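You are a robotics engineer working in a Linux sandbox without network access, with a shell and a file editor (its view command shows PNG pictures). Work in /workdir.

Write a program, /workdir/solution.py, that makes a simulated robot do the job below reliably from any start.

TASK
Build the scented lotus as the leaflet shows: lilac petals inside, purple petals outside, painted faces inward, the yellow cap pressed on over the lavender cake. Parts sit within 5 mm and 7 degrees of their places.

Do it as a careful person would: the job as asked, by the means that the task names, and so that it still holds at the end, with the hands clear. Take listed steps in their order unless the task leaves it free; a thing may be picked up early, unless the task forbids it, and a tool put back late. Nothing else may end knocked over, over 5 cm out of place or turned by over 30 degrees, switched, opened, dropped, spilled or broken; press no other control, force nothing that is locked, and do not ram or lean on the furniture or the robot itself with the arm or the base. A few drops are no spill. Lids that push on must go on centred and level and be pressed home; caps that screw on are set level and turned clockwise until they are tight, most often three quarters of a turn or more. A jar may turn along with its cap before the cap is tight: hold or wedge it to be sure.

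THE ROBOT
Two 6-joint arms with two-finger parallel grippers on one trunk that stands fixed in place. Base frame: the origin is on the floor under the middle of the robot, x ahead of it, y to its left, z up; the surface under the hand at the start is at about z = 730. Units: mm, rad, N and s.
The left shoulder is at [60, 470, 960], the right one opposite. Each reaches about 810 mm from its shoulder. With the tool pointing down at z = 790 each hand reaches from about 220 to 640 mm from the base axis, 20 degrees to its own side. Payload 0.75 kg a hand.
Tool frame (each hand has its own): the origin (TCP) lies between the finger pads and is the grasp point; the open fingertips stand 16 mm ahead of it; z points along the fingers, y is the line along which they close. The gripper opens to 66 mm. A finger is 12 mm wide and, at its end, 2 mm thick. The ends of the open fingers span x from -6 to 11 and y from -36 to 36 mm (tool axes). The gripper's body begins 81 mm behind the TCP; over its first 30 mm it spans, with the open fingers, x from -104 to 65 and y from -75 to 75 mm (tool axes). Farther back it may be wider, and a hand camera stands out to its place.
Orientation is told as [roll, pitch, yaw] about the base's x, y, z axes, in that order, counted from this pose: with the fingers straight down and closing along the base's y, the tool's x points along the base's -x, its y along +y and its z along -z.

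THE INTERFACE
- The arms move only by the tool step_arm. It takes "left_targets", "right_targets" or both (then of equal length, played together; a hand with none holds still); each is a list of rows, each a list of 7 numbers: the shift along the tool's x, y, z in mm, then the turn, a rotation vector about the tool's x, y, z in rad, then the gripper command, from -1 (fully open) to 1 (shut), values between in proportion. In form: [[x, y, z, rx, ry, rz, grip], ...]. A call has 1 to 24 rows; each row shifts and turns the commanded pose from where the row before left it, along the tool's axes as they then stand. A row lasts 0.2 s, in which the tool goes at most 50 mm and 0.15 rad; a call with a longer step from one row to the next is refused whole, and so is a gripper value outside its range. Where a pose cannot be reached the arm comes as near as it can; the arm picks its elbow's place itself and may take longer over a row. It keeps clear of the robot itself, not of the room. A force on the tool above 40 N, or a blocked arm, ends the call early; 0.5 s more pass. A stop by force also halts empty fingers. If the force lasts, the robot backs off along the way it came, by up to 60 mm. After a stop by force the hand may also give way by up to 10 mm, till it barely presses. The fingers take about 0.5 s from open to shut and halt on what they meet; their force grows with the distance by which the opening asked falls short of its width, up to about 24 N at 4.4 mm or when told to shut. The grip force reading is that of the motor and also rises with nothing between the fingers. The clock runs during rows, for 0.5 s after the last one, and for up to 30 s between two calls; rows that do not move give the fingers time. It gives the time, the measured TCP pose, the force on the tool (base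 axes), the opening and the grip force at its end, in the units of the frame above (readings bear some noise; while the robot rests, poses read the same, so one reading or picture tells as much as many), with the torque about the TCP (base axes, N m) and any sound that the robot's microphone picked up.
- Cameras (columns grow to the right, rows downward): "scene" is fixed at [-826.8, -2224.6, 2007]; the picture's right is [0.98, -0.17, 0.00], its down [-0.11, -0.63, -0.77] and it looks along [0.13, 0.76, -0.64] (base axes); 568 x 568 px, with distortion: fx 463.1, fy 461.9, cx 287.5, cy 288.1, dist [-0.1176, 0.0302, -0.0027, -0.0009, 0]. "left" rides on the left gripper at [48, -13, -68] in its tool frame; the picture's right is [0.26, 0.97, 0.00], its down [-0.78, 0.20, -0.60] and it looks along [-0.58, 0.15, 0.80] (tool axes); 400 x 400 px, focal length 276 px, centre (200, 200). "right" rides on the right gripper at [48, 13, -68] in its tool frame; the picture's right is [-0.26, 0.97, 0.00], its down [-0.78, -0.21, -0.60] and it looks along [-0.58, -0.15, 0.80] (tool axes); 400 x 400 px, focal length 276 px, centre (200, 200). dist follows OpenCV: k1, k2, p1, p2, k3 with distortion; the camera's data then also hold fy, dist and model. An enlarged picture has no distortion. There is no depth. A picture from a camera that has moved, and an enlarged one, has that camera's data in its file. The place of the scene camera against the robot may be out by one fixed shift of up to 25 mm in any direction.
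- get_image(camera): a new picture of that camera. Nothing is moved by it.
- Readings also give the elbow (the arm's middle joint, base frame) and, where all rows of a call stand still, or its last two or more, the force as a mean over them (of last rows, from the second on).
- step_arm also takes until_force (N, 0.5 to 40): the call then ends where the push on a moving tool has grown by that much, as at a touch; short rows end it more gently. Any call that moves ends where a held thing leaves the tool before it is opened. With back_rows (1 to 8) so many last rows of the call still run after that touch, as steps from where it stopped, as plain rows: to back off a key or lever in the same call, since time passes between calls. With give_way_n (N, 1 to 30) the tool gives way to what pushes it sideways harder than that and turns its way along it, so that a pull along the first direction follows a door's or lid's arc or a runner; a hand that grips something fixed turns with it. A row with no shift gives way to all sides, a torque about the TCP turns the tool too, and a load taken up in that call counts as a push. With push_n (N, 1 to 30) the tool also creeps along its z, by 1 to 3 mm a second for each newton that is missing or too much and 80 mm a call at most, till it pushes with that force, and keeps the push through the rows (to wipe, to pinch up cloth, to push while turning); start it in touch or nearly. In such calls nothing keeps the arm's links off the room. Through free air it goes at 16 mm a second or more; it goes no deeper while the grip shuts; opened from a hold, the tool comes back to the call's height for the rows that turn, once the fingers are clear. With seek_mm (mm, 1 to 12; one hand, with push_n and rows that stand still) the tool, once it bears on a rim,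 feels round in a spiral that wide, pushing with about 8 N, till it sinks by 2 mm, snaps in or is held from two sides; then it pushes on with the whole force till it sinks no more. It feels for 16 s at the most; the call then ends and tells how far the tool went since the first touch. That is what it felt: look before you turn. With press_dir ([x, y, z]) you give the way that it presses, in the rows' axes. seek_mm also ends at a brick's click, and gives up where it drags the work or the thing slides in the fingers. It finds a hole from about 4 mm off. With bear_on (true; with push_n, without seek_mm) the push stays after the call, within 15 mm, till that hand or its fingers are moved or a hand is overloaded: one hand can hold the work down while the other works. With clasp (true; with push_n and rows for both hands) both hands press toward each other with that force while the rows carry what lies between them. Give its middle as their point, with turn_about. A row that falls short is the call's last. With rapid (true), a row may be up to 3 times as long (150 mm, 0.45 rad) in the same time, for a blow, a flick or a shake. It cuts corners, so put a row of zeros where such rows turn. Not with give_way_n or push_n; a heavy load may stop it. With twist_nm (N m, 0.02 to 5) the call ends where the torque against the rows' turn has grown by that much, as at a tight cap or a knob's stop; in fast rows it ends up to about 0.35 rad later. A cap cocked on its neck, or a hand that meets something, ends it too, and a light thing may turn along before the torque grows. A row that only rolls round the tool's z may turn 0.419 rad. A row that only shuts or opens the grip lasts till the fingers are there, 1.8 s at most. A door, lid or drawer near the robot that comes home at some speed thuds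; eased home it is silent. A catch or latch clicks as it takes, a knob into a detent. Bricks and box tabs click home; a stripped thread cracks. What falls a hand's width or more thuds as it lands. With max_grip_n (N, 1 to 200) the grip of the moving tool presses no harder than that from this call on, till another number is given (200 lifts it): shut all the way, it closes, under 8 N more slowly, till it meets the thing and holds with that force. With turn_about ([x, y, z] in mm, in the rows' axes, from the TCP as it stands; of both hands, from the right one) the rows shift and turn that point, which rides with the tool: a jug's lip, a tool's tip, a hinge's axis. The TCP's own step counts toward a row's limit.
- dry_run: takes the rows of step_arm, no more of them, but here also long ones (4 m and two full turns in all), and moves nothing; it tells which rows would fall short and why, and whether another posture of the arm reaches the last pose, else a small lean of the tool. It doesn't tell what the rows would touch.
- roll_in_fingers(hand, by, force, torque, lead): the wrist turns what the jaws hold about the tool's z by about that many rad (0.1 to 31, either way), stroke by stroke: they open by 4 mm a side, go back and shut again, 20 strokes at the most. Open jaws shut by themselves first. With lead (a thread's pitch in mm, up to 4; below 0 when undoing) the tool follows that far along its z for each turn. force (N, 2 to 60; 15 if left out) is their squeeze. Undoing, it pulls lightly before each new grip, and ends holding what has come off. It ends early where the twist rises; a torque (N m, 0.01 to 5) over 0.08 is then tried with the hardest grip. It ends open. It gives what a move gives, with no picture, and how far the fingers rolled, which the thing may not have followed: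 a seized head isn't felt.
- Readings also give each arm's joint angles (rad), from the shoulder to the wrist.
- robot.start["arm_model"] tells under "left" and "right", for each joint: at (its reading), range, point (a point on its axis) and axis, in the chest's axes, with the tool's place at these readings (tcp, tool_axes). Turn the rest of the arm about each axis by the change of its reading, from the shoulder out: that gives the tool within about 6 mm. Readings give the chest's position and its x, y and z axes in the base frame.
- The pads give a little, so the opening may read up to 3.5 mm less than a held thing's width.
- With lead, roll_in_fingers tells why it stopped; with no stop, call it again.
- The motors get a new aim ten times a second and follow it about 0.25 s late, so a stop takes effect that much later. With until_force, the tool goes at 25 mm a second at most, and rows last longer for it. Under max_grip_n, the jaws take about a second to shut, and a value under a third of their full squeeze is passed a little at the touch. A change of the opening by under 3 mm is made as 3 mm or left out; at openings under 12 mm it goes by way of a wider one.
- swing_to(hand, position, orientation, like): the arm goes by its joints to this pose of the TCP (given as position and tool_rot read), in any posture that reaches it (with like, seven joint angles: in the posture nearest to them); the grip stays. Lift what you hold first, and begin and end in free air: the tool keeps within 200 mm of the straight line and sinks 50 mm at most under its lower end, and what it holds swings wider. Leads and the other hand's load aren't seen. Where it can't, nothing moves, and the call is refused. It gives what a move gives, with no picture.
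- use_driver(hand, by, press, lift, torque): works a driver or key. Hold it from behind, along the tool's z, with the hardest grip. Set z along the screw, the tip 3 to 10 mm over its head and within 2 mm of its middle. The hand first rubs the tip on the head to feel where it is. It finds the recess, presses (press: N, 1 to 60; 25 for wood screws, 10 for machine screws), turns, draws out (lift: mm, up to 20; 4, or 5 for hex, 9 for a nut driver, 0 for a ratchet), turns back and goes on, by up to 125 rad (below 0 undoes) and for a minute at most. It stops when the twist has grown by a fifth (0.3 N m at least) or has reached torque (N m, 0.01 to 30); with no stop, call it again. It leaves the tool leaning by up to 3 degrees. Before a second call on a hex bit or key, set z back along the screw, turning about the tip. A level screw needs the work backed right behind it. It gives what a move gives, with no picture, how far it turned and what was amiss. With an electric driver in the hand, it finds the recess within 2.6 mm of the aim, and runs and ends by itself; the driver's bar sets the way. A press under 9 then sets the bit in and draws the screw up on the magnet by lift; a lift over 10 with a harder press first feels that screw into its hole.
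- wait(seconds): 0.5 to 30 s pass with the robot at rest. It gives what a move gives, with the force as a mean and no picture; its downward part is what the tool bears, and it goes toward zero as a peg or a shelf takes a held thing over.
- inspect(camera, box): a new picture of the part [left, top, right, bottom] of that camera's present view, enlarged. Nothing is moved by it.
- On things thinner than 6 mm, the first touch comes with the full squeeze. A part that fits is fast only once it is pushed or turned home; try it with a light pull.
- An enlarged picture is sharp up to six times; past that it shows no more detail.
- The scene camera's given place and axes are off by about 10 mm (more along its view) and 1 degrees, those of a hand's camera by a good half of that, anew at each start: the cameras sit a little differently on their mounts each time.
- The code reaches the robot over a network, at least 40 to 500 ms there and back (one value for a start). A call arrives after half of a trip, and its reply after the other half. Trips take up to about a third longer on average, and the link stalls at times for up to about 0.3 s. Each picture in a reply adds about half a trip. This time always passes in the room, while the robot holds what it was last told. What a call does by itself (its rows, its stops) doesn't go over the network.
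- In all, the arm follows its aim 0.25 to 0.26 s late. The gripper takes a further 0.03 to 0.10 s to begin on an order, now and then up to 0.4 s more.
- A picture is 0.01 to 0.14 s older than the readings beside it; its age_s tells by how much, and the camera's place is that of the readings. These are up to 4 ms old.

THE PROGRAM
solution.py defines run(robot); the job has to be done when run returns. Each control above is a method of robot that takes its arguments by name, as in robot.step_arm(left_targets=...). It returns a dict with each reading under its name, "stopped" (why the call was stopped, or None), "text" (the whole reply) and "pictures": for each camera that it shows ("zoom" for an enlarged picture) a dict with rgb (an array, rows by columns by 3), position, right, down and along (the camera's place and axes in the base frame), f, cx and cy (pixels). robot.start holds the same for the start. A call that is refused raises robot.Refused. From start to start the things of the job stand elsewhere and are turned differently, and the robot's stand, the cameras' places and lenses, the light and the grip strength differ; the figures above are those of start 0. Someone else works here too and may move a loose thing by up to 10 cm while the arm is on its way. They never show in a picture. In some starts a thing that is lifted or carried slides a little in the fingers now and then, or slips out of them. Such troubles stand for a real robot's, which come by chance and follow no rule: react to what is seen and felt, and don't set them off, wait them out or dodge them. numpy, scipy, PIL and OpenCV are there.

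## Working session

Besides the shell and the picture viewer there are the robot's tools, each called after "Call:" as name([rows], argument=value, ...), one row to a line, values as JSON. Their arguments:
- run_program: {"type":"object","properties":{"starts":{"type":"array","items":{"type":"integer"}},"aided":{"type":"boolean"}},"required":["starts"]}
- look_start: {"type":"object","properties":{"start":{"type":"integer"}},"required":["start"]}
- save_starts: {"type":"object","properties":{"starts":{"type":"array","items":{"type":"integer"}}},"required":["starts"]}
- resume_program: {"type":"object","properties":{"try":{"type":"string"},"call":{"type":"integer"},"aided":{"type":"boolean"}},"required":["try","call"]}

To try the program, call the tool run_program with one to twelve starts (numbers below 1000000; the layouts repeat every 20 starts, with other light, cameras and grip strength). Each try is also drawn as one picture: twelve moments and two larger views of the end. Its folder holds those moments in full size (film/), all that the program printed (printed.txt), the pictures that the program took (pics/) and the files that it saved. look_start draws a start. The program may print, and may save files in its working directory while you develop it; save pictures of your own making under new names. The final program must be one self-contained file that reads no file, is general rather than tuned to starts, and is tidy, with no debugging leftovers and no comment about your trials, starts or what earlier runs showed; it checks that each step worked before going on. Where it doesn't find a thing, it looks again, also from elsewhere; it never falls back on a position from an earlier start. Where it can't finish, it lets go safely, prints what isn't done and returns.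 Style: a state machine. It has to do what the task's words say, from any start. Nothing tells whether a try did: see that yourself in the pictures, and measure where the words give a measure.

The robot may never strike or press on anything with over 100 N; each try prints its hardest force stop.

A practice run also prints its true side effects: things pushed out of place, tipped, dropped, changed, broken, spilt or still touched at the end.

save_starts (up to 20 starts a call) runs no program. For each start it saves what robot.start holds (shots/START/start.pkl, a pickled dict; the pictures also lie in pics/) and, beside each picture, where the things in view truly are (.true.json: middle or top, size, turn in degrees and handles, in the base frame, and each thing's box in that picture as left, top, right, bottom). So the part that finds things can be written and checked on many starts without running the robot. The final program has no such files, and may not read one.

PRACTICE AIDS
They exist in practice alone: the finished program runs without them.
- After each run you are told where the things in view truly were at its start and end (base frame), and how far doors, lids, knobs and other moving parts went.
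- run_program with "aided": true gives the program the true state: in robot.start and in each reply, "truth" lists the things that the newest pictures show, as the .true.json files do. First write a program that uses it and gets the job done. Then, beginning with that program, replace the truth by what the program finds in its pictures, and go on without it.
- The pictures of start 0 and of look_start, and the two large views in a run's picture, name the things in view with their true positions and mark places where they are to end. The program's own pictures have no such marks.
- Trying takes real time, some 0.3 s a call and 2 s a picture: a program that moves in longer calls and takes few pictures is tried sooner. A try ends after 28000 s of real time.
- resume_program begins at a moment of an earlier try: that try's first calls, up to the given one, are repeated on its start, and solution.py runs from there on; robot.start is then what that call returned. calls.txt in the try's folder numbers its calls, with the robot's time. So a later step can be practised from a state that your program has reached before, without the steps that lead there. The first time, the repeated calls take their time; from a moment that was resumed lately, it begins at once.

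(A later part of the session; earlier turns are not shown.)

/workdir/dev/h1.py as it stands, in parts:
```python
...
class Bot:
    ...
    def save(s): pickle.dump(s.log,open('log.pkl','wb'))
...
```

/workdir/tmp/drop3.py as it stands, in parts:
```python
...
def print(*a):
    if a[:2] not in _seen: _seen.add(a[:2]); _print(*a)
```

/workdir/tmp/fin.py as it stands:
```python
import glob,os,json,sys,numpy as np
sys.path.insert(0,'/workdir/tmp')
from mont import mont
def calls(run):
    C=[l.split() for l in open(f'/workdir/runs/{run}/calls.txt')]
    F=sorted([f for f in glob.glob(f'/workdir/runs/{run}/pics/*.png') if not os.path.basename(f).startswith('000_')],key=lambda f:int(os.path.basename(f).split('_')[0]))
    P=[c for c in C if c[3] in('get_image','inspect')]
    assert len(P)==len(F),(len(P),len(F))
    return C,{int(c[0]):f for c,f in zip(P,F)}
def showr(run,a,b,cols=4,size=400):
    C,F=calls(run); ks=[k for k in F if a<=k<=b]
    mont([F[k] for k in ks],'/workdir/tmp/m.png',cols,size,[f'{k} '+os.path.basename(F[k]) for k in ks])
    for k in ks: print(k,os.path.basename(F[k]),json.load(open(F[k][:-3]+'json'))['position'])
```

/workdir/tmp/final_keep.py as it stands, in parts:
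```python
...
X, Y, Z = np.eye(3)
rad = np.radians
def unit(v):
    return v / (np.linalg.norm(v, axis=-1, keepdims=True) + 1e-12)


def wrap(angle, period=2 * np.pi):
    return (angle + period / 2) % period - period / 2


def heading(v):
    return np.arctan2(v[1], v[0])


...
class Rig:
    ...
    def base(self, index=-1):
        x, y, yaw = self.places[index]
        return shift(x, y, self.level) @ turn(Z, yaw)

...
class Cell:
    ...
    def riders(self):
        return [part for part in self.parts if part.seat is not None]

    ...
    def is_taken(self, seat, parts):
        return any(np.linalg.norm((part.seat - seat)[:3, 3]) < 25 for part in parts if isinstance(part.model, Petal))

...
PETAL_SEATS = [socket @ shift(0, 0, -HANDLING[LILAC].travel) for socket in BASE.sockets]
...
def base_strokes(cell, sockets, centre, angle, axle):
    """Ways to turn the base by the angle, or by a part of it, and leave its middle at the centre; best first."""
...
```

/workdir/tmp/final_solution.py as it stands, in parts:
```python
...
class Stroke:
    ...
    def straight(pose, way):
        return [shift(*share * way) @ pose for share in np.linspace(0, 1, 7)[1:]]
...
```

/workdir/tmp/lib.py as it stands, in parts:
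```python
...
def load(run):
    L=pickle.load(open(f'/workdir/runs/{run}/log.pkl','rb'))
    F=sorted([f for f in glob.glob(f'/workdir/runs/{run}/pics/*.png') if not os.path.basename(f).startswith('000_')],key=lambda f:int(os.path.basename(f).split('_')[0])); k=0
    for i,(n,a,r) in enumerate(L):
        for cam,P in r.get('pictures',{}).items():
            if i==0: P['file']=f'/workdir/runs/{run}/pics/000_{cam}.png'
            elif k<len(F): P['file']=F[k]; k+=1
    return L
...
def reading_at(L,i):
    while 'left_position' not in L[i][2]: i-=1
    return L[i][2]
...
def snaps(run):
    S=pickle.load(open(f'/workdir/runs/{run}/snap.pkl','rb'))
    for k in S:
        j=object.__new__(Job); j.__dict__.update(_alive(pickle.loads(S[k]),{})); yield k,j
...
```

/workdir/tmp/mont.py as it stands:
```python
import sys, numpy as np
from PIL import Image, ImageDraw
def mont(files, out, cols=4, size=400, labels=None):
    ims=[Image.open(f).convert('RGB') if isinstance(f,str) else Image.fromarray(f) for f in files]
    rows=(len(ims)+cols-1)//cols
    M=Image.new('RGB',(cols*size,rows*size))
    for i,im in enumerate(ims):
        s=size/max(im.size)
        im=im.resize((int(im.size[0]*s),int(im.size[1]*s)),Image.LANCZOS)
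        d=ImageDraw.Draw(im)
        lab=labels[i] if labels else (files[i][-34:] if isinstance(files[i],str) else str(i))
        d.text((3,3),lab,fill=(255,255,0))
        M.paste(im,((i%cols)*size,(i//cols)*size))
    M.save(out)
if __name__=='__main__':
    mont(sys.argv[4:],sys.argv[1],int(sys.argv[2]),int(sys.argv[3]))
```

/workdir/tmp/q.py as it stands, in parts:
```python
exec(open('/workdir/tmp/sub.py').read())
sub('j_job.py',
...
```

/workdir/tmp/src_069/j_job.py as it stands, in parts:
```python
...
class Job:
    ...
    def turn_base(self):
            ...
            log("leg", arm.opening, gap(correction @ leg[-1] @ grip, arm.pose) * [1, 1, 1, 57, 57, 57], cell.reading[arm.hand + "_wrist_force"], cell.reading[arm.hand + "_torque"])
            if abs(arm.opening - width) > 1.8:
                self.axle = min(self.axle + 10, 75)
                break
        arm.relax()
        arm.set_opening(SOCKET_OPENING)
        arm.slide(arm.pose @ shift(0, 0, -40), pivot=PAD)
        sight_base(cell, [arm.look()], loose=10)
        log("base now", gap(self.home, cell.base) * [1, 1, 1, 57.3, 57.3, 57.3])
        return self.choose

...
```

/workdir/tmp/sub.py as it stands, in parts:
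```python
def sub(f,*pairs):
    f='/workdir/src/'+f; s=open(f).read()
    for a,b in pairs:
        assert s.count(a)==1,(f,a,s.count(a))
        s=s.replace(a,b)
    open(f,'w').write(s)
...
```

View /workdir/tmp/m.png

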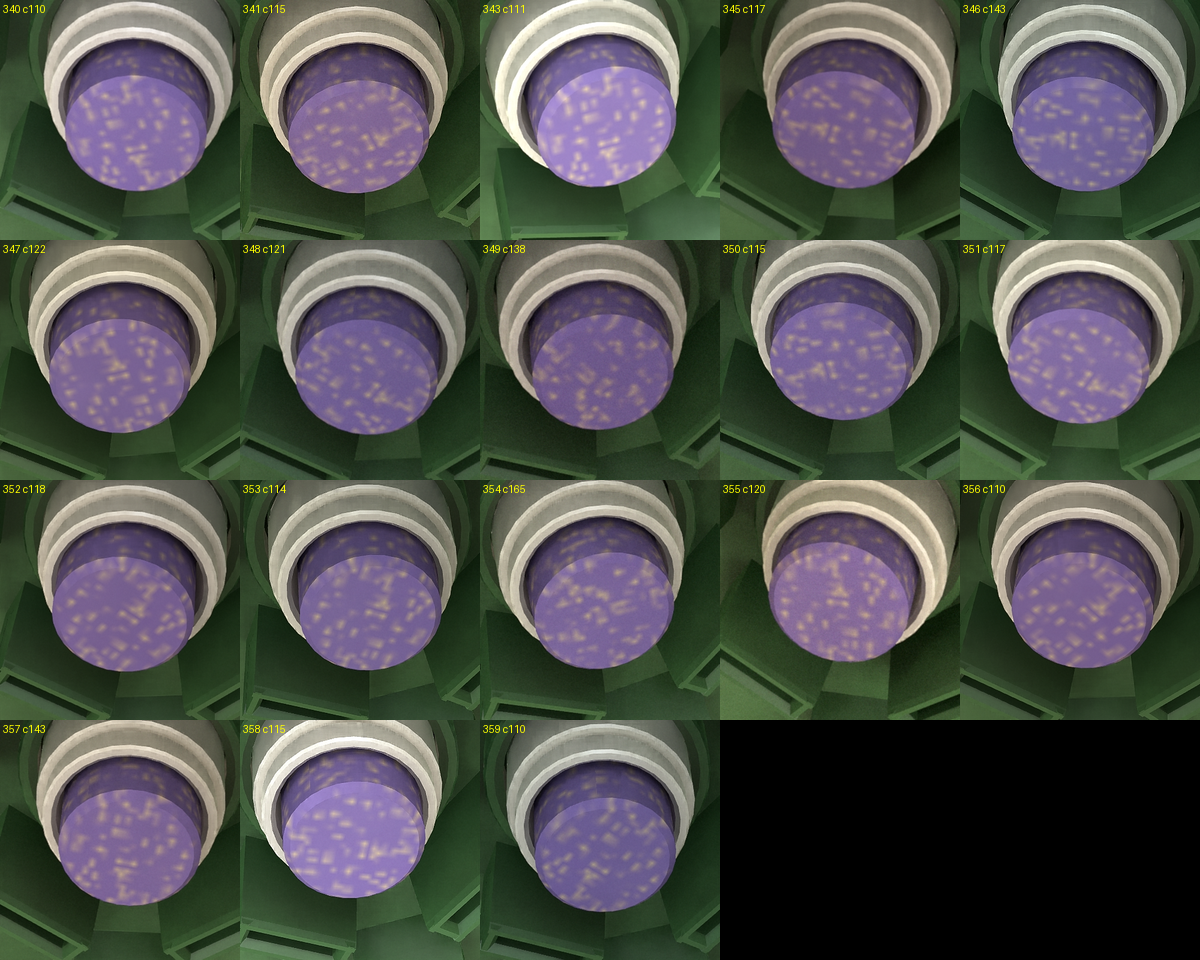

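View /workdir/tmp/m2.png

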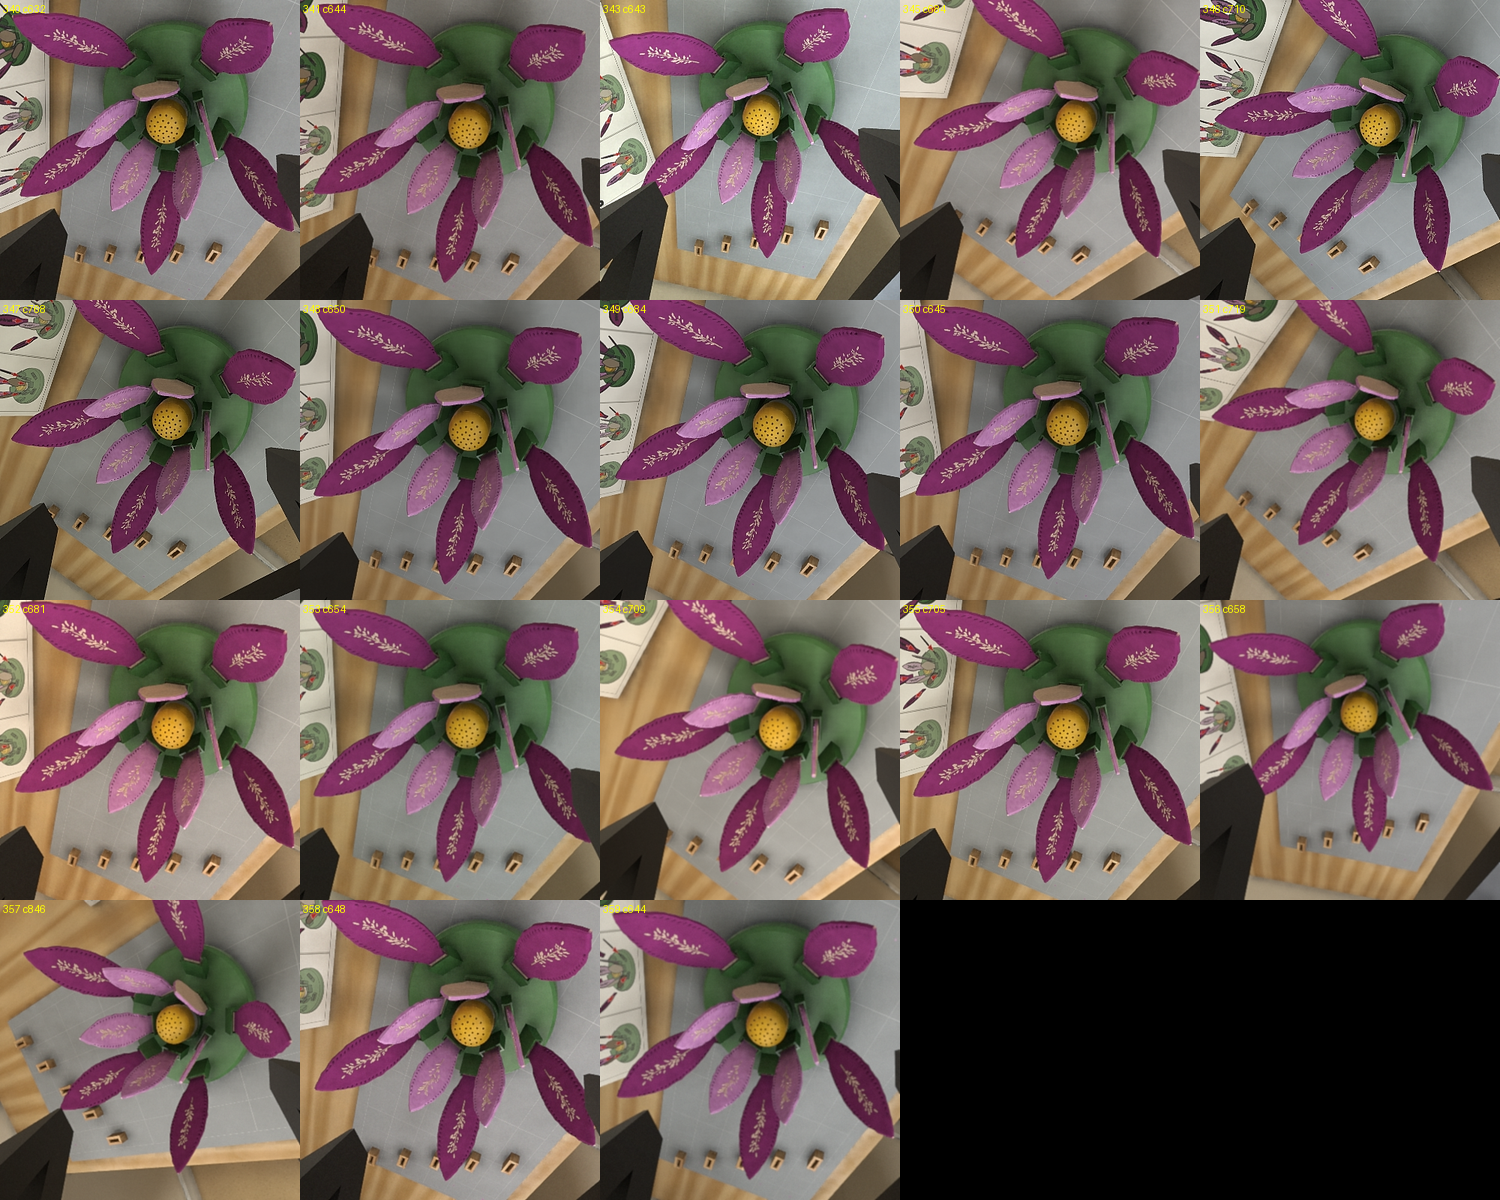

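```bash
cd /workdir && cat > tmp/c3.py <<'EOF'
exec(open('/workdir/tmp/fin.py').read())
C,F=calls('069_start344'); Z=[(k,f) for k,f in F.items() if 'zoom' in f]
S=Z[10:21]+Z[-1:]
mont([f for k,f in S],'/workdir/tmp/m.png',6,220,[str(k) for k,f in S])
C,F=calls('071_start357')
# a stop is followed by two swing_to calls
for i in range(len(C)-2):
    if C[i][3]=='step_arm' and C[i+1][3]=='swing_to' and C[i+2][3]=='swing_to': print(C[i])
EOF
python3 tmp/c3.py
```

```text
['64', '155.8', 's', 'step_arm']
```

View /workdir/tmp/m.png

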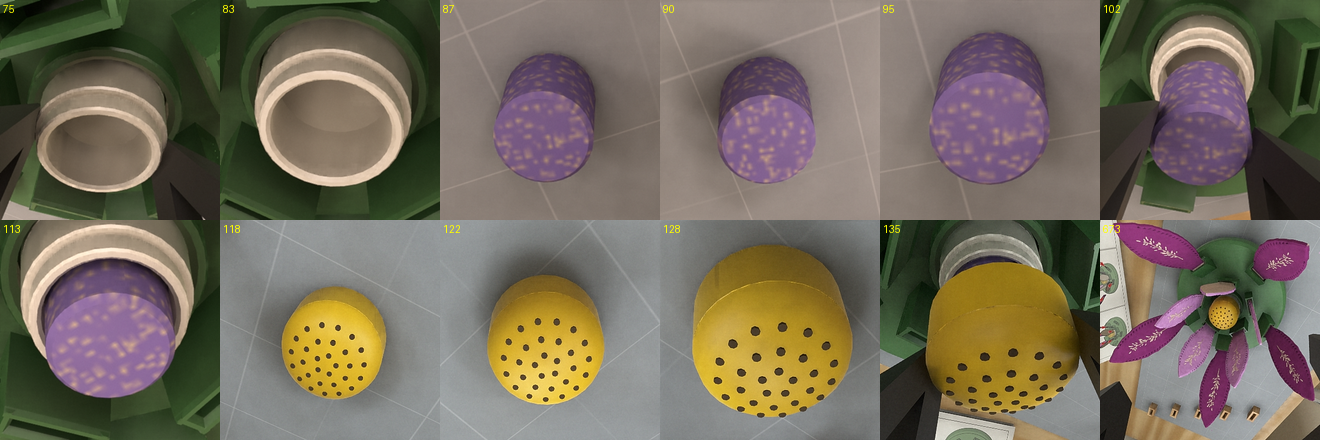

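```bash
cd /workdir && python3 -c "
exec(open('/workdir/tmp/fin.py').read())
showr('071_start357',55,100,6,220)" >/dev/null; python3 -c "
from PIL import Image
im=Image.open('/workdir/runs/071_start358/film.png'); print(im.size); im.crop((0,600,1280,1000)).resize((1920,600)).save('/workdir/tmp/m2.png')"; ls shots | head -3; python3 - <<'EOF'
import glob,json
f=sorted(glob.glob('/workdir/shots/*/pics/*left.true.json'))[0]
d=json.load(open(f)); print(f, type(d))
ks=set()
for x in (d if isinstance(d,list) else d.get('things',[])): ks|=set(x)
print(ks, d.keys() if isinstance(d,dict) else '')
EOF
```

```text
(1280, 1000)
0
1
10
/workdir/shots/0/pics/000_left.true.json <class 'dict'>
{'yaw', 'box', 'centre', 'foot_top_z', 'size', 'tilt', 'name'} dict_keys(['time_s', 'things'])
```

View /workdir/tmp/m.png

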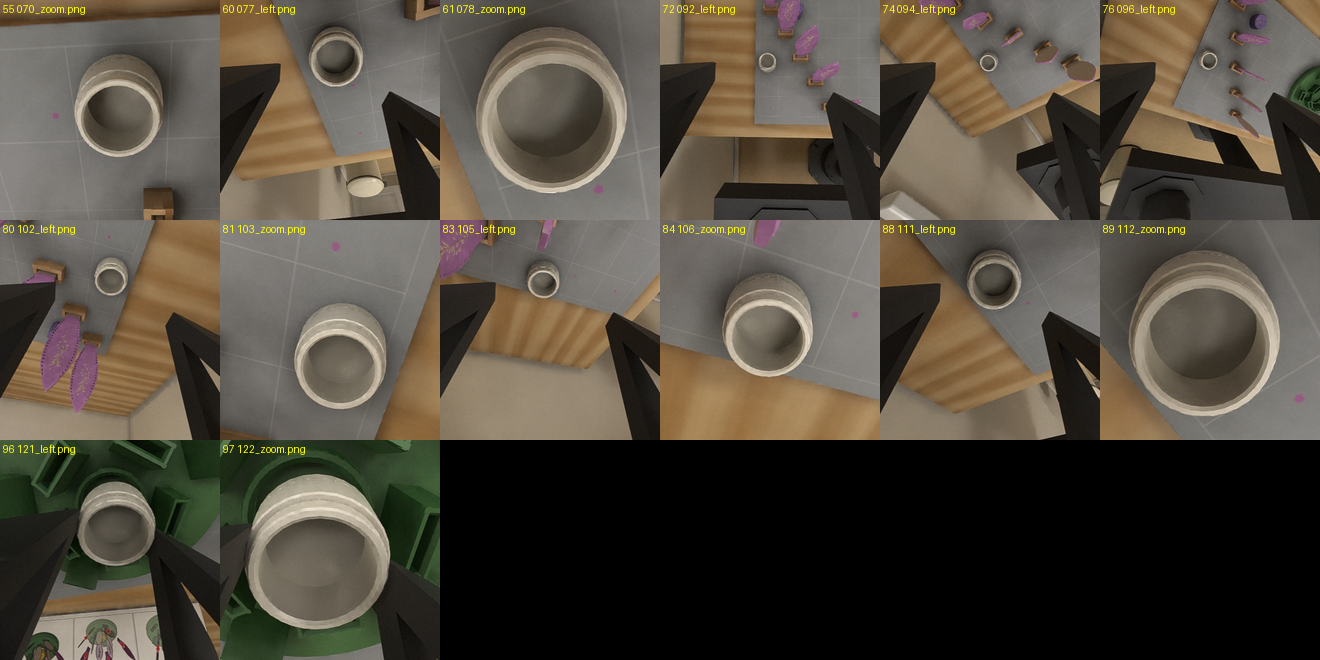

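View /workdir/tmp/m2.png

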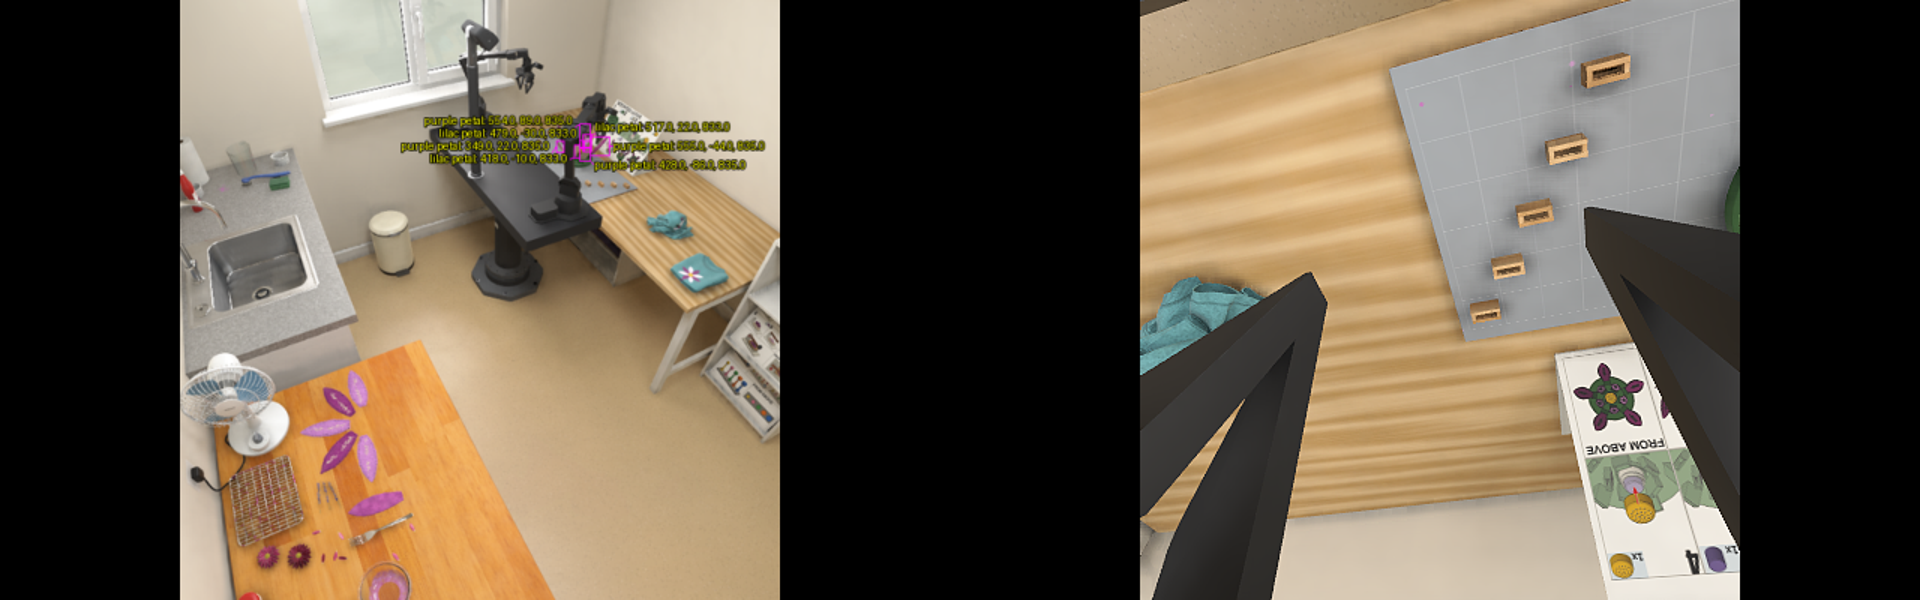

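```bash
cd /workdir; for r in runs/066_*; do echo $r; grep "base now" $r/trace.txt | cut -c1-70 | tail -9 | tr -s ' ' | tr '\n' ';' | sed 's/base now//g'; echo; done; sed -n '/def base_strokes/,/^def [a-z_]*(.*/p' src/h_plan.py | head -90; grep -n "BASE_DRAG\|BASE_PRESS" src/*.py | head
```

```text
runs/066_start280
227  [ -8.4 4.5 0. 0. 0. -71.9];277  [ -8. 3.6 0. -0. -0. -143.3];328  [ -7.3 3.6 0. 0. 0. 143.7];381  [-7.3 4.5 0. 0. 0. 72.6];467  [ -3.3 -3.1 0. 0. 0. 144.6];522  [ -2.1 -5.3 0. -0. -0. -143.7];585  [ -1.4 -4.6 0. 0. 0. -72.1];639  [-2.3 -3.7 0. 0. 0. -0.2];
runs/066_start285
202  [ -0.2 3. 0. 0. 0. -72. ];256  [ 0.5 2.3 0. -0. -0. -143.9];306  [ 1.8 2.3 0. 0. 0. 143.9];362  [ 0.3 2.7 0. 0. 0. 72. ];459  [ -7. -3.9 0. 0. 0. 143.8];514  [ -6.3 -3. 0. -0. -0. -144. ];570  [ -8. -5.9 0. 0. 0. -72.5];623  [ -3.1 -6.5 0. 0. 0. -29.3];638  [-0.8 -4.1 0. 0. 0. 0.4];
runs/066_start303
205  [ -6.7 1.8 0. 0. 0. -72.3];254  [ -7.3 4.1 0. -0. -0. -144.2];305  [ -7.8 3.5 0. 0. 0. 143.5];355  [-6.2 0.8 0. 0. 0. 71.9];443  [ -3.5 -6. 0. 0. 0. 144.7];496  [ -2.6 -4.7 0. -0. -0. -143.8];548  [ -0.7 -8.1 0. 0. 0. -71.9];599  [ 0.2 -7.2 0. 0. 0. -0.3];
runs/066_start309
224  [ -7.7 1.8 0. 0. 0. -71.7];276  [ -11.3 2.8 0. -0. -0. -144. ];326  [ -6. 4. 0. 0. 0. 144.4];375  [-8.4 1.9 0. 0. 0. 72.2];464  [ -3.4 -2.4 0. 0. 0. 144.6];517  [ -0.5 -6.7 0. -0. -0. -143.9];571  [ 1.7 -6.2 0. 0. 0. -71.8];623  [-0.9 -7. 0. 0. 0. 0.1];
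runs/066_start317
419  [-6.8 -1.1 0. 0. 0. 71.5];509  [ -1.2 -1. 0. 0. 0. 114.9];523  [ -5.2 8.7 0. 0. 0. 143.6];584  [ 1.7 0.4 0. -0. -0. -172.9];598  [ -2.8 8.7 0. -0. -0. -144. ];652  [ -1.2 -1.9 0. -0. -0. -100.8];667  [ -1.6 -4.9 0. 0. 0. -71.8];720  [ -0.1 -3.9 0. 0. 0. -29.4];735  [ 0.9 -10.7 0. 0. 0. -0.9];
runs/066_start323
222  [ -5.9 3.4 0. 0. 0. -71.4];296  [ 1.4 3.9 0. -0. -0. -144. ];348  [ -8.9 2.4 0. 0. 0. 144.4];399  [-7.6 2.2 0. 0. 0. 72.4];486  [ -1.1 -5.4 0. 0. 0. 144.4];537  [ -0.7 -6.2 0. -0. -0. -144. ];588  [ -1.1 -5.6 0. 0. 0. -72.2];639  [ 0. -5.3 0. 0. 0. 0.2];
def base_strokes(cell, sockets, centre, angle, axle):
    """Ways to turn the base by the angle, or by a part of it, and leave its middle at the centre; best first."""
    strokes = []
    for share in (1, 0.6, 0.35):
        for arm, socket in product(cell.arms.values(), sockets):
            sweeping = arm.room([*cell.riders(), "disc", *range(10)], SOCKET_OPENING, alone=True)
            gripping = arm.room([socket], SOCKET_OPENING, alone=True)
            legs = base_legs(cell.base, socket, centre, np.clip(angle, -rad(85), rad(85)) * share, axle)
            miss = np.linalg.norm(legs[-1][-1][:3, 3] - centre)
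            for yaw, lean in product((0, np.pi), rad(np.array([-30, -20, -10, 0, 10, 20]))):
                grip = BASE.sockets[socket] @ shift(0, 0, -11) @ turn(Y, lean) @ grip_pose(0, yaw, 0)
                cost = posture_cost(gripping, [arm.joints_for(cell.base @ grip @ shift(0, 0, -z)) for z in (0, 25, 50)], margin=0.06)
                if cost < np.inf:
                    tools = [pose @ grip for leg in legs for pose in leg[1::2]]
                    tools.append(tools[-1] @ shift(0, 0, -45))
                    cost += posture_cost(sweeping, [arm.joints_for(tool) for tool in tools], margin=0.06)
                if cost < np.inf:
                    strokes.append(Stroke(arm, grip, legs, miss, cost + abs(lean) + miss / 10))
        if strokes:
            break
    return sorted(strokes, key=lambda s: s.cost)
src/h_plan.py:7:BASE_DRAG = 7.0    # force with which the base is drawn over the board
src/h_plan.py:8:BASE_PRESS = 7.0   # pressed down, the sliding base shakes its petals less
src/j_job.py:348:            drag = BASE_DRAG * unit(way) * min(1, np.linalg.norm(way)) * (leg is stroke.legs[0] or leg is stroke.legs[-1])
src/j_job.py:352:            arm.follow(path, force=drag - BASE_PRESS * Z, point=PAD)
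```

```bash
cd /workdir && sed -n '/^def base_legs/,/^def base_strokes/p' src/h_plan.py; grep -E " (leg|stroke|base now) " runs/066_start303/trace.txt | tail -12 | tr -s ' ' | cut -c1-150; sed -n '/def obstacles/,/def screen/p' src/f_cell.py; grep -n "HANDLING" -A8 src/h_plan.py | head -30
```

```text
def base_legs(start, socket, centre, angle, axle):
    """Turns the base like a trailer, which asks little twist of the fingers: pull, swing about the axle, push back."""
    first = direction(heading(start[:, 0]) + rad(36) * socket)
    last = rotation(Z * angle) @ first
    ways = np.array([first, last])
    wanted = centre - axle * last - (start[:3, 3] - axle * first)
    pull, push = np.clip(np.linalg.solve(ways @ ways.T + 0.01 * np.eye(2), ways @ wanted), -75, 75)
    pulled = shift(*pull * first) @ start
    swung = [about(pulled[:3, 3] - axle * first, Z * a) @ pulled for a in np.linspace(0, angle, 13)[1:]]

    def straight(pose, way):
        return [shift(*share * way) @ pose for share in np.linspace(0, 1, 7)[1:]]
    return [straight(start, pull * first), swung[:6], swung[6:], straight(swung[-1], push * last)]


def base_strokes(cell, sockets, centre, angle, axle):
535 stroke right [-0.3 0.2 -0.9] [ 0.8 -0.5 -0.4] 2.84
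541 leg 30.00 [ 2.9 -1.6 0.1 0. -0.4 -0.3] [13.6, 10.9, 0.5] [-0.17, 0.16, -0.18]
542 leg 30.00 [-7.3 3.9 0. 0.3 0.4 0.4] [0.8, 12.5, 0.3] [-0.5, -0.13, -0.22]
543 leg 30.00 [-8.6 6.8 1. 0.4 0.6 0.2] [-12.1, -2.6, 12.6] [0.03, -0.16, -0.24]
544 leg 30.00 [-0.7 -4.8 -1.1 -0.7 0.1 -0. ] [-12.8, -20.2, 10.8] [0.12, -0.19, -0.05]
548 base now [ -0.7 -8.1 0. 0. 0. -71.9]
587 stroke right [ 0.1 0.4 -0.9] [-0.3 -0.9 -0.4] 2.85
592 leg 30.00 [ 0.6 -2.5 -0.6 0. -0.2 -0.2] [12.3, 11.7, 0.7] [-0.23, 0.06, -0.15]
593 leg 30.00 [-8. 5.1 -0.5 0.1 0.4 0.4] [-0.8, 9.9, 1.0] [-0.53, -0.21, -0.29]
594 leg 30.00 [-9.5 5.8 -0.9 0.2 1. -0.1] [-15.0, -5.3, 13.2] [-0.14, -0.39, -0.37]
595 leg 30.00 [-0.3 -4.7 -1.1 -0.9 0. -0.1] [-12.5, -20.1, 11.9] [0.33, 0.11, 0.07]
599 base now [ 0.2 -7.2 0. 0. 0. -0.3]
    def obstacles(self, ignore=()):
        """Points on everything known. Parts, sockets (by number) and the 'disc' can be left out."""
        groups = [self.leaflet] + [apply(pose, model.points) for model, pose in self.standing(ignore)]
        groups += [apply(pose, HOLDER.points) for pose in self.holders]
        if self.base is not None:
            pieces = [("disc", BASE.disc_points), *enumerate(BASE.socket_points)]
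            groups += [apply(self.base, points) for name, points in pieces if name not in ignore]
        return np.vstack(groups)

    def screen(self, ignore=(), extra=()):
22:HANDLING = {
23-    CUP: Handling(18.5, 42.0, 15, 10.6, 4, 7),
24-    CAKE: Handling(26.0, 30.0, 4, 20.0, 0, 13),
25-    CAP: Handling(13.0, 47.0, 20, 6.0, 28, 11),
26-    LILAC: Handling(LILAC.length - 75, 4.0, 200, 20.0, 8, 11),
27-    PURPLE: Handling(PURPLE.length - 75, 4.0, 200, 20.0, 8, 11),
28-}
29-SEATS = {CUP: shift(0, 0, 24), CAKE: shift(0, 0, 30), CAP: shift(0, 0, 44)}
30:PETAL_SEATS = [socket @ shift(0, 0, -HANDLING[LILAC].travel) for socket in BASE.sockets]
31-
32-
33-def proper_seats(model):
34-    return [SEATS[model]] if model in SEATS else PETAL_SEATS[model is PURPLE::2]
35-
36-
37-@dataclass
38-class Grasp:
--
126:    height = HANDLING[model].hold if seating else model.length / 2
127:    return {HANDLING[model].width: [grip_pose(height, 0, lean) for lean in rad(np.r_[0, leans, np.negative(leans)])]}
128-
129-
130-def in_nest(cell, pose):
131-    """Whether a pose lies in the middle of the base, where the sockets leave the fingers little room."""
132-    return np.linalg.norm((pose - cell.base)[:2, 3]) < 25
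133-
134-
135-def surroundings(cell, part, pose):
--
211:    handling, plans = HANDLING[part.model], []
```

```bash
cd /workdir && cat src/x_dbg.py; cat tmp/lib.py; cat build.sh; cat tmp/res.py
```

```text
import pickle as _pk, time as _tm
class Recorder:
    def __init__(s,r): s.r=r; s.start=r.start; s.Refused=r.Refused; s.log=[('start',{},s.strip(r.start))]
    def strip(s,x):
        x=dict(x)
        if 'pictures' in x: x['pictures']={k:{a:b for a,b in v.items() if a!='rgb'} for k,v in x['pictures'].items()}
        return x
    def __getattr__(s,n):
        def f(**k):
            try: x=getattr(s.r,n)(**k)
            except s.Refused as e: s.log.append((n,k,{'refused':str(e)})); raise
            s.log.append((n,k,s.strip(x))); return x
        return f
np.set_printoptions(precision=1,suppress=True,linewidth=200)
LINES=[]; SNAP={}; G={}
def _f(x):
    if isinstance(x,(float,np.floating)): return f'{x:.2f}'
    if isinstance(x,tuple): return '('+' '.join(map(_f,x))+')'
    return str(x)
def log(*a):
    rec,job=G['rec'],G['job']; n=len(rec.log)-1
    if a[0]=='STATE':
        keep={k:v for k,v in job.__dict__.items() if k not in('shots','calibrate')}; r=job.cell.robot; rd=job.cell.reading; job.cell.robot=None; job.cell.reading=rec.strip(rd)
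        SNAP[n,a[1]]=_pk.dumps(_plain(keep)); job.cell.robot=r; job.cell.reading=rd
        a=('==',a[1],job.part.model.name if job.part else '',f"t={job.cell.reading['time']:.0f}")
    LINES.append(f'{n} '+' '.join(map(_f,a)))
_MODELS={m.name:m for m in (CUP,CAKE,CAP,LILAC,PURPLE)}; _MODELS.update(Base=BASE,Holder=HOLDER)
def _plain(x,memo=None):
    memo={} if memo is None else memo
    if isinstance(x,(Petal,Round)): return ('@model',x.name)
    if x is BASE or x is HOLDER: return ('@model',type(x).__name__)
    if isinstance(x,Counter): return x
    if isinstance(x,dict): return {_plain(k,memo):_plain(v,memo) for k,v in x.items()}
    if isinstance(x,(list,tuple)): return type(x)(_plain(v,memo) for v in x)
    if type(x).__name__ in ('Cell','Arm','Rig','Part','Grasp','Stroke','Goal'):
        if id(x) in memo: return ('@ref',memo[id(x)])
        k=memo[id(x)]=len(memo); return ('@obj',type(x).__name__,k,_plain(x.__dict__,memo))
    return x
def _alive(x,memo):
    if isinstance(x,tuple) and x and isinstance(x[0],str):
        if x[0]=='@model': return _MODELS[x[1]]
        if x[0]=='@ref': return memo[x[1]]
        if x[0]=='@obj':
            o=memo[x[2]]=object.__new__(globals()[x[1]]); o.__dict__.update(_alive(x[3],memo)); return o
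    if isinstance(x,Counter): return x
    if isinstance(x,dict): return {_alive(k,memo):_alive(v,memo) for k,v in x.items()}
    if isinstance(x,(list,tuple)): return type(x)(_alive(v,memo) for v in x)
    return x
PULL=False; RESUME=None
MOVES=[]
_follow=Arm.follow
def _logged(a,path,*x,**k):
    q0,c0,s0=a.q,a.command,a.strain; _follow(a,path,*x,**k)
    MOVES.append(dict(n=len(G['rec'].log)-1,hand=a.hand,q0=q0,c0=c0,s0=s0,path=np.array(path),c1=a.command,q1=a.q,s1=a.strain,state=list(SNAP)[-1][1],trim=a.trim.copy(),load=a.load is not None))
Arm.follow=_logged
def run(robot):
    rec=Recorder(robot); job=Job(rec); G.update(rec=rec,job=job)
    try:
        if RESUME:
            import base64,zlib
            job.__dict__.update(_alive(_pk.loads(zlib.decompress(base64.b64decode(RESUME[1]))),{})); job.cell.robot=rec; job.shots=[]
            job.calibrate=getattr(job,RESUME[0])
        job.run()
    except Exception:
        import traceback; traceback.print_exc(); LINES.append(traceback.format_exc())
    finally:
        _pk.dump(rec.log,open('log.pkl','wb')); _pk.dump(MOVES,open('moves.pkl','wb')); _pk.dump(SNAP,open('snap.pkl','wb')); open('trace.txt','w').write('\n'.join(LINES)+'\n')
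        print('last:',LINES[-1][-200:],'built',len(job.cell.built()))
import pickle,sys,glob,json,os
sys.path.insert(0,'/workdir/tmp')
from mont import mont
for n in sorted(glob.glob('/workdir/src/[a-w]_*.py')): exec(compile(open(n).read(),n,'exec'))
np.set_printoptions(precision=2,suppress=True,linewidth=200)
def load(run):
    L=pickle.load(open(f'/workdir/runs/{run}/log.pkl','rb'))
    F=sorted([f for f in glob.glob(f'/workdir/runs/{run}/pics/*.png') if not os.path.basename(f).startswith('000_')],key=lambda f:int(os.path.basename(f).split('_')[0])); k=0
    for i,(n,a,r) in enumerate(L):
        for cam,P in r.get('pictures',{}).items():
            if i==0: P['file']=f'/workdir/runs/{run}/pics/000_{cam}.png'
            elif k<len(F): P['file']=F[k]; k+=1
    return L
def pic(run,L,i,cam=None):
    P=L[i][2]['pictures']; cam=cam or list(P)[0]; P=dict(P[cam])
    P['rgb']=cv2.imread(P['file'])[...,::-1].copy(); return P
def draw(view,items,z=2,gain=1.3):
    im=cv2.resize(np.clip(view.rgb*gain,0,255).astype(np.uint8),None,fx=z,fy=z,interpolation=cv2.INTER_CUBIC)
    for k,(model,pose) in enumerate(items):
        P=apply(pose,model if isinstance(model,np.ndarray) else model.edges(apply(inverse(pose),view.eye))[:,:3])
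        for u in (view.project(P)+.5)*z-.5:
            if abs(u).max()<5000: cv2.circle(im,tuple((u*16).astype(int)),20,[(255,0,0),(0,255,255),(255,255,0)][k%3],-1,cv2.LINE_AA,4)
    return im
class FakeRobot:
    class Refused(Exception): pass
    def __init__(s,start): s.start=start
def truths(s):
    out={}
    for f in glob.glob(f'/workdir/shots/{s}/pics/*.true.json'):
        d=json.load(open(f)); d=d if isinstance(d,list) else d.get('things',d)
        for x in d: out[(x['name'],tuple(x.get('centre',x.get('top',()))))]=x
    return list(out.values())
def reading_at(L,i):
    while 'left_position' not in L[i][2]: i-=1
    return L[i][2]
def cell_at(L,rig,i):
    c=Cell(FakeRobot(reading_at(L,i))); c.rig.__dict__.update(rig); return c
def idx(L,num):
    return [i for i,(n,a,r) in enumerate(L) if i and any(int(os.path.basename(P['file']).split('_')[0])==num for P in r.get('pictures',{}).values())][0]
def view_at(run,L,rig,i):
    c=cell_at(L,rig,i); a=c.arms[L[i][1]['camera']]; return a,a.view(pic(run,L,i))
def p6(T): return np.r_[T[:3,3],rotation_vector(T[:3,:3])*57.3]
def texts(run,a,b):
    L=load(run); base={'stopped','text','time','pictures','chest position','chest axes','taken','truth'}
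    for i in range(a,min(b,len(L))):
        r=L[i][2]; x={k:v for k,v in r.items() if k not in base and not k.startswith(('left','right')) and 'times;' not in k}
        extra=[l for l in r.get('text','').split('\n') if not l.startswith(('left','right','time','chest','taken')) and 'nlarged' not in l]
        if x or r.get('stopped') or extra: print(i,L[i][0],r.get('stopped'),x,extra)
def show(run,nums,out='tmp/m.png',cols=4,size=400):
    F=[f for n in nums for f in sorted(glob.glob(f'/workdir/runs/{run}/pics/{n:03d}_*.png'))]
    mont(F,out,cols,size,[os.path.basename(f) for f in F])
def show(run,nums,out='tmp/m.png',cols=4,size=400):
    L=load(run); F=[(n,P['file']) for n in nums for P in L[n][2].get('pictures',{}).values()]
    mont([f for _,f in F],out,cols,size,[str(n) for n,_ in F])
exec(open('/workdir/src/x_dbg.py').read().split('PULL=False')[0].replace('def log(','def _log(').replace('precision=1','precision=2'))
def log(*a):
    if VERB: print(*map(_f,a))
VERB=False
def job_at(run,i,L=None):
    S=pickle.load(open(f'/workdir/runs/{run}/snap.pkl','rb')); k=[k for k in S if k[0]<i][-1]
    j=object.__new__(Job); j.__dict__.update(_alive(pickle.loads(S[k]),{})); j.cell.reading=reading_at(L or load(run),i); return j
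def job_view(run,L,j,i): return j.cell.arms[L[i][1]['camera']].view(pic(run,L,i))
def survey_views(run):
    L=load(run); S=pickle.load(open(f'/workdir/runs/{run}/snap.pkl','rb')); K=list(S); b=K[2][0] if len(K)>2 else len(L)-1
    j=job_at(run,K[1][0]+1,L); vs=[]
    for i in range(1,b+1):
        if L[i][0]=='get_image': j.cell.reading=reading_at(L,i); vs.append(job_view(run,L,j,i))
    T={}
    for i in range(b+1):
        for t in L[i][2].get('truth',[]): T[t['name'],tuple(np.round(np.array(t['centre'])/8))]=t
    return j,vs,list(T.values())
def snaps(run):
    S=pickle.load(open(f'/workdir/runs/{run}/snap.pkl','rb'))
    for k in S:
        j=object.__new__(Job); j.__dict__.update(_alive(pickle.loads(S[k]),{})); yield k,j
def fallen_plans(run):
    for k,j in snaps(run):
        f=[p for p in j.cell.parts if p.model not in SEATS and p.place is not None and p.holder is None]
        if f and k[1]=='plan': j.part=f[0]; yield k,j
#!/bin/bash
# usage: build.sh [python lines appended]
cd /workdir; cat src/[a-x]_*.py > solution.py; for l in "$@"; do echo "$l" >> solution.py; done; python3 -c "import ast;ast.parse(open('solution.py').read())"; wc -l solution.py
import sys,pickle,zlib,base64,subprocess
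run,n,state=sys.argv[1],int(sys.argv[2]),sys.argv[3]
S=pickle.load(open(f'/workdir/runs/{run}/snap.pkl','rb'))
subprocess.run(['/workdir/build.sh',*[open(f).read() for f in sys.argv[4:]]])
open('/workdir/solution.py','a').write(f"RESUME=({state!r},{base64.b64encode(zlib.compress(S[n,state]))!r})\n")
```

```bash
cd /workdir && cat > tmp/drift.py <<'EOF'
exec(open('/workdir/tmp/lib.py').read())
rows=[]
for run in sys.argv[1:]:
    L=load(run); S=list(snaps(run))
    for (k,j),(k2,j2) in zip(S,S[1:]):
        if k[1]!='turn_base' or k2[0]==k[0] or k2[1]!='choose' or abs(j.turn_left)<rad(12): continue
        j.cell.reading=reading_at(L,k[0]); cell=j.cell
        handles=[s for s in range(1,10,2) if not cell.is_taken(PETAL_SEATS[s],cell.riders())]
        st=base_strokes(cell,handles,j.home[:3,3],j.turn_left,j.axle)[0]
        end=st.legs[-1][-1]; push=(end-st.legs[-2][-1])[:3,3]; out=unit((end@st.grip-end)[:3,3]*[1,1,0])
        res=(j2.cell.base-end)[:3,3]; ang=wrap(heading(end[:,0])-heading(cell.base[:,0]))
        pull=(st.legs[0][-1]-cell.base)[:3,3]
        rows.append((st.arm.hand=='left',ang*57.3,heading(out)*57.3,push@out,res@out,res@np.cross(Z,out),st.miss,*res[:2]))
        print(run[-3:],k[0],np.round(rows[-1],1),flush=True)
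pickle.dump(rows,open('/workdir/tmp/drift.pkl','wb'))
EOF
time python3 tmp/drift.py $(ls runs | grep -E '^066_') | tr -s ' '
```

```text
280 212 [ 0. -72. 179.4 -55.4 7.9 -3.7 0.9 -7.9 3.7]
280 263 [ 0. -71.9 179.4 -65.7 7.4 -2.7 1.1 -7.4 2.8]
280 314 [ 0. -72.6 179.4 -65. 6.7 -2.7 1. -6.7 2.8]
280 365 [ 0. -71.7 179.4 -64.4 6.7 -3.6 1. -6.7 3.7]
280 452 [ 0. 71.4 -108.6 -49.2 3.5 -2.8 0.8 -3.7 -2.4]
280 507 [ 0. 71.3 -108.6 -56. 5.2 -1. 0.9 -2.6 -4.6]
280 570 [ 0. 71.7 -108.6 -58.4 4.2 -0.6 1. -1.9 -3.8]
280 624 [ 0. 71.9 -108.6 -58.1 3.7 -1.8 1. -2.9 -2.9]
285 188 [ 1. -72.1 107.4 -55.3 2.4 0. 0.9 -0.7 2.3]
285 242 [ 1. -71.9 107.4 -58.2 1.5 -0.4 1. -0.1 1.5]
285 292 [ 1. -72. 107.4 -57.7 1.1 -1.7 1. 1.3 1.6]
285 348 [ 1. -71.9 107.4 -58.3 1.9 -0.3 1. -0.3 1.9]
285 443 [ 1. 71.7 179.4 -53. 6.5 3.3 0.9 -6.5 -3.2]
285 499 [ 1. 72.1 179.4 -60.7 5.7 2.3 1. -5.7 -2.2]
285 554 [ 1. 71.8 179.4 -60. 7.4 5.2 1. -7.4 -5.1]
285 609 [ 1. 43.4 -137.6 -56.4 6.1 1.4 1.4 -3.6 -5.1]
285 623 [ 0. 29.3 -108.7 -56.4 3.6 -1.5 2.1 -2.5 -2.9]
303 190 [ 0. -71.9 179.3 -56.7 6.2 -1. 1. -6.2 1.1]
303 240 [ 0. -71.7 179.3 -62.4 6.8 -3.2 1. -6.7 3.3]
303 291 [ 0. -71.7 179.3 -64.5 7.2 -2.6 1.1 -7.2 2.7]
303 341 [ 0. -71.4 179.3 -63.8 5.5 0.2 1. -5.5 -0.1]
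303 428 [ 0. 72.1 -108.7 -52. 6.3 -2. 0.9 -4. -5.3]
303 481 [ 0. 71.3 -108.7 -57.6 4.7 -1.7 0.9 -3.1 -3.9]
303 533 [ 0. 71.9 -108.7 -57.8 7.3 1.2 0.9 -1.2 -7.3]
303 585 [ 0. 71.7 -108.7 -60.5 6.2 1.8 1. -0.3 -6.4]
309 209 [ 0. -72. -179.9 -56.2 7.1 -1. 1. -7.1 1. ]
309 262 [ 0. -72.2 -179.9 -62. 10.7 -2. 1. -10.7 2. ]
309 311 [ 0. -71.9 -179.9 -67.8 5.3 -3.2 1.1 -5.3 3.2]
309 361 [ 0. -72.4 -179.9 -62. 7.8 -1.1 1. -7.8 1.1]
309 449 [ 0. 71.6 -107.9 -51.5 2.8 -3.2 0.8 -3.9 -1.7]
309 502 [ 0. 71.4 -107.9 -55.7 6. 0.8 0.9 -1. -5.9]
309 554 [ 0. 72. -107.9 -61.2 4.7 2.8 1. 1.2 -5.4]
309 608 [ 0. 71.8 -107.9 -59.5 6.3 0.5 1. -1.5 -6.2]
317 205 [ 1. -43.2 65.3 -54.5 1.1 2.3 1.5 -1.6 1.9]
317 219 [ 1. -28.6 -179.5 -54.1 6.1 1.8 2.2 -6.1 -1.9]
317 267 [ 1. -43.4 65.5 -44.5 2.5 2. 1.2 -0.8 3.1]
317 281 [ 1. -29.3 -179.5 -55.6 6.5 3. 2.2 -6.5 -3. ]
317 329 [ 1. -43.5 65.5 -44.9 -1. 2.6 1.2 -2.7 0.2]
317 343 [ 1. -28.9 -179.5 -52.6 14.8 -3. 2.1 -14.8 2.9]
317 391 [ 1. -44.1 65.9 -35. -5. 2.9 0.9 -4.7 -3.4]
317 406 [ 1. -30.1 -179.5 -49.6 6.3 2.8 1.8 -6.3 -2.8]
317 491 [ 1. 43.6 -136.6 -54.3 1. -1.4 1.4 -1.7 0.3]
317 509 [ 1. 29.1 108.5 -52.9 9.4 0.2 2.1 -3.1 8.8]
317 569 [ 1. 43.5 -136.5 -38.7 -1.9 -0. 1. 1.4 1.3]
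317 584 [ 1. 28.9 108.5 -47.8 8.7 -1.9 1.9 -0.9 8.8]
317 636 [ 1. 43.3 -136.4 -40.6 1.8 -0.4 1.1 -1.6 -0.9]
317 652 [ 0. 28.8 -107.5 -52.1 4.6 -2. 2. -3.3 -3.8]
317 705 [ 1. 43.1 -136.3 -59.7 2.2 1.3 1.6 -0.7 -2.5]
317 720 [ 0. 29.4 -107.5 -56.4 9.3 2. 2.2 -0.9 -9.5]
323 204 [ 0. -71.8 179.5 -55.6 5.4 -2.6 0.9 -5.4 2.7]
323 281 [ 1. -19.3 107.5 -38.4 2.9 -1.1 1.4 0.2 3.1]
323 333 [ 0. -72.2 179.5 -54.4 8.3 -1.5 1. -8.3 1.6]
323 385 [ 0. -72.2 179.5 -63.6 7. -1.3 1. -7. 1.4]
323 470 [ 0. 71.6 -108.5 -52.5 4.9 0. 0.8 -1.5 -4.6]
323 522 [ 0. 71.5 -108.5 -58.8 5.5 0.5 1. -1.3 -5.4]
323 573 [ 0. 72. -108.5 -59. 5.1 0. 1. -1.6 -4.8]
323 624 [ 0. 72.4 -108.5 -58.5 4.4 0.9 1. -0.5 -4.5]
real	0m20.684s
user	0m19.913s
sys	0m0.815s
```

```bash
cd /workdir && python3 - <<'EOF'
exec(open('tmp/sub.py').read())
sub('h_plan.py',
 ("BASE_PRESS = 7.0   # pressed down, the sliding base shakes its petals less\n",
  "BASE_PRESS = 7.0   # pressed down, the sliding base shakes its petals less\nBASE_LAG = 5.0     # how far the sliding base stays behind the soft arm's aim\n"),
 ("straight(swung[-1], push * last)]", "straight(swung[-1], (push + BASE_LAG * np.sign(push)) * last)]"))
EOF
python3 tmp/final.py && cp tmp/final_solution.py solution.py && diff tmp/final_069.py solution.py; python3 -c "import ast;ast.parse(open('/workdir/solution.py').read())"; wc -l solution.py
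```

```text
unused arg edges eye
undefined set()
2553 lines; over 140: 0 over 120: 65
1319a1320
> BASE_LAG = 5.0     # how far the sliding base stays behind the soft arm's aim
1590c1591
<     return [straight(start, pull * first), swung[:6], swung[6:], straight(swung[-1], push * last)]
---
>     return [straight(start, pull * first), swung[:6], swung[6:], straight(swung[-1], (push + BASE_LAG * np.sign(push)) * last)]
2552 solution.py
```

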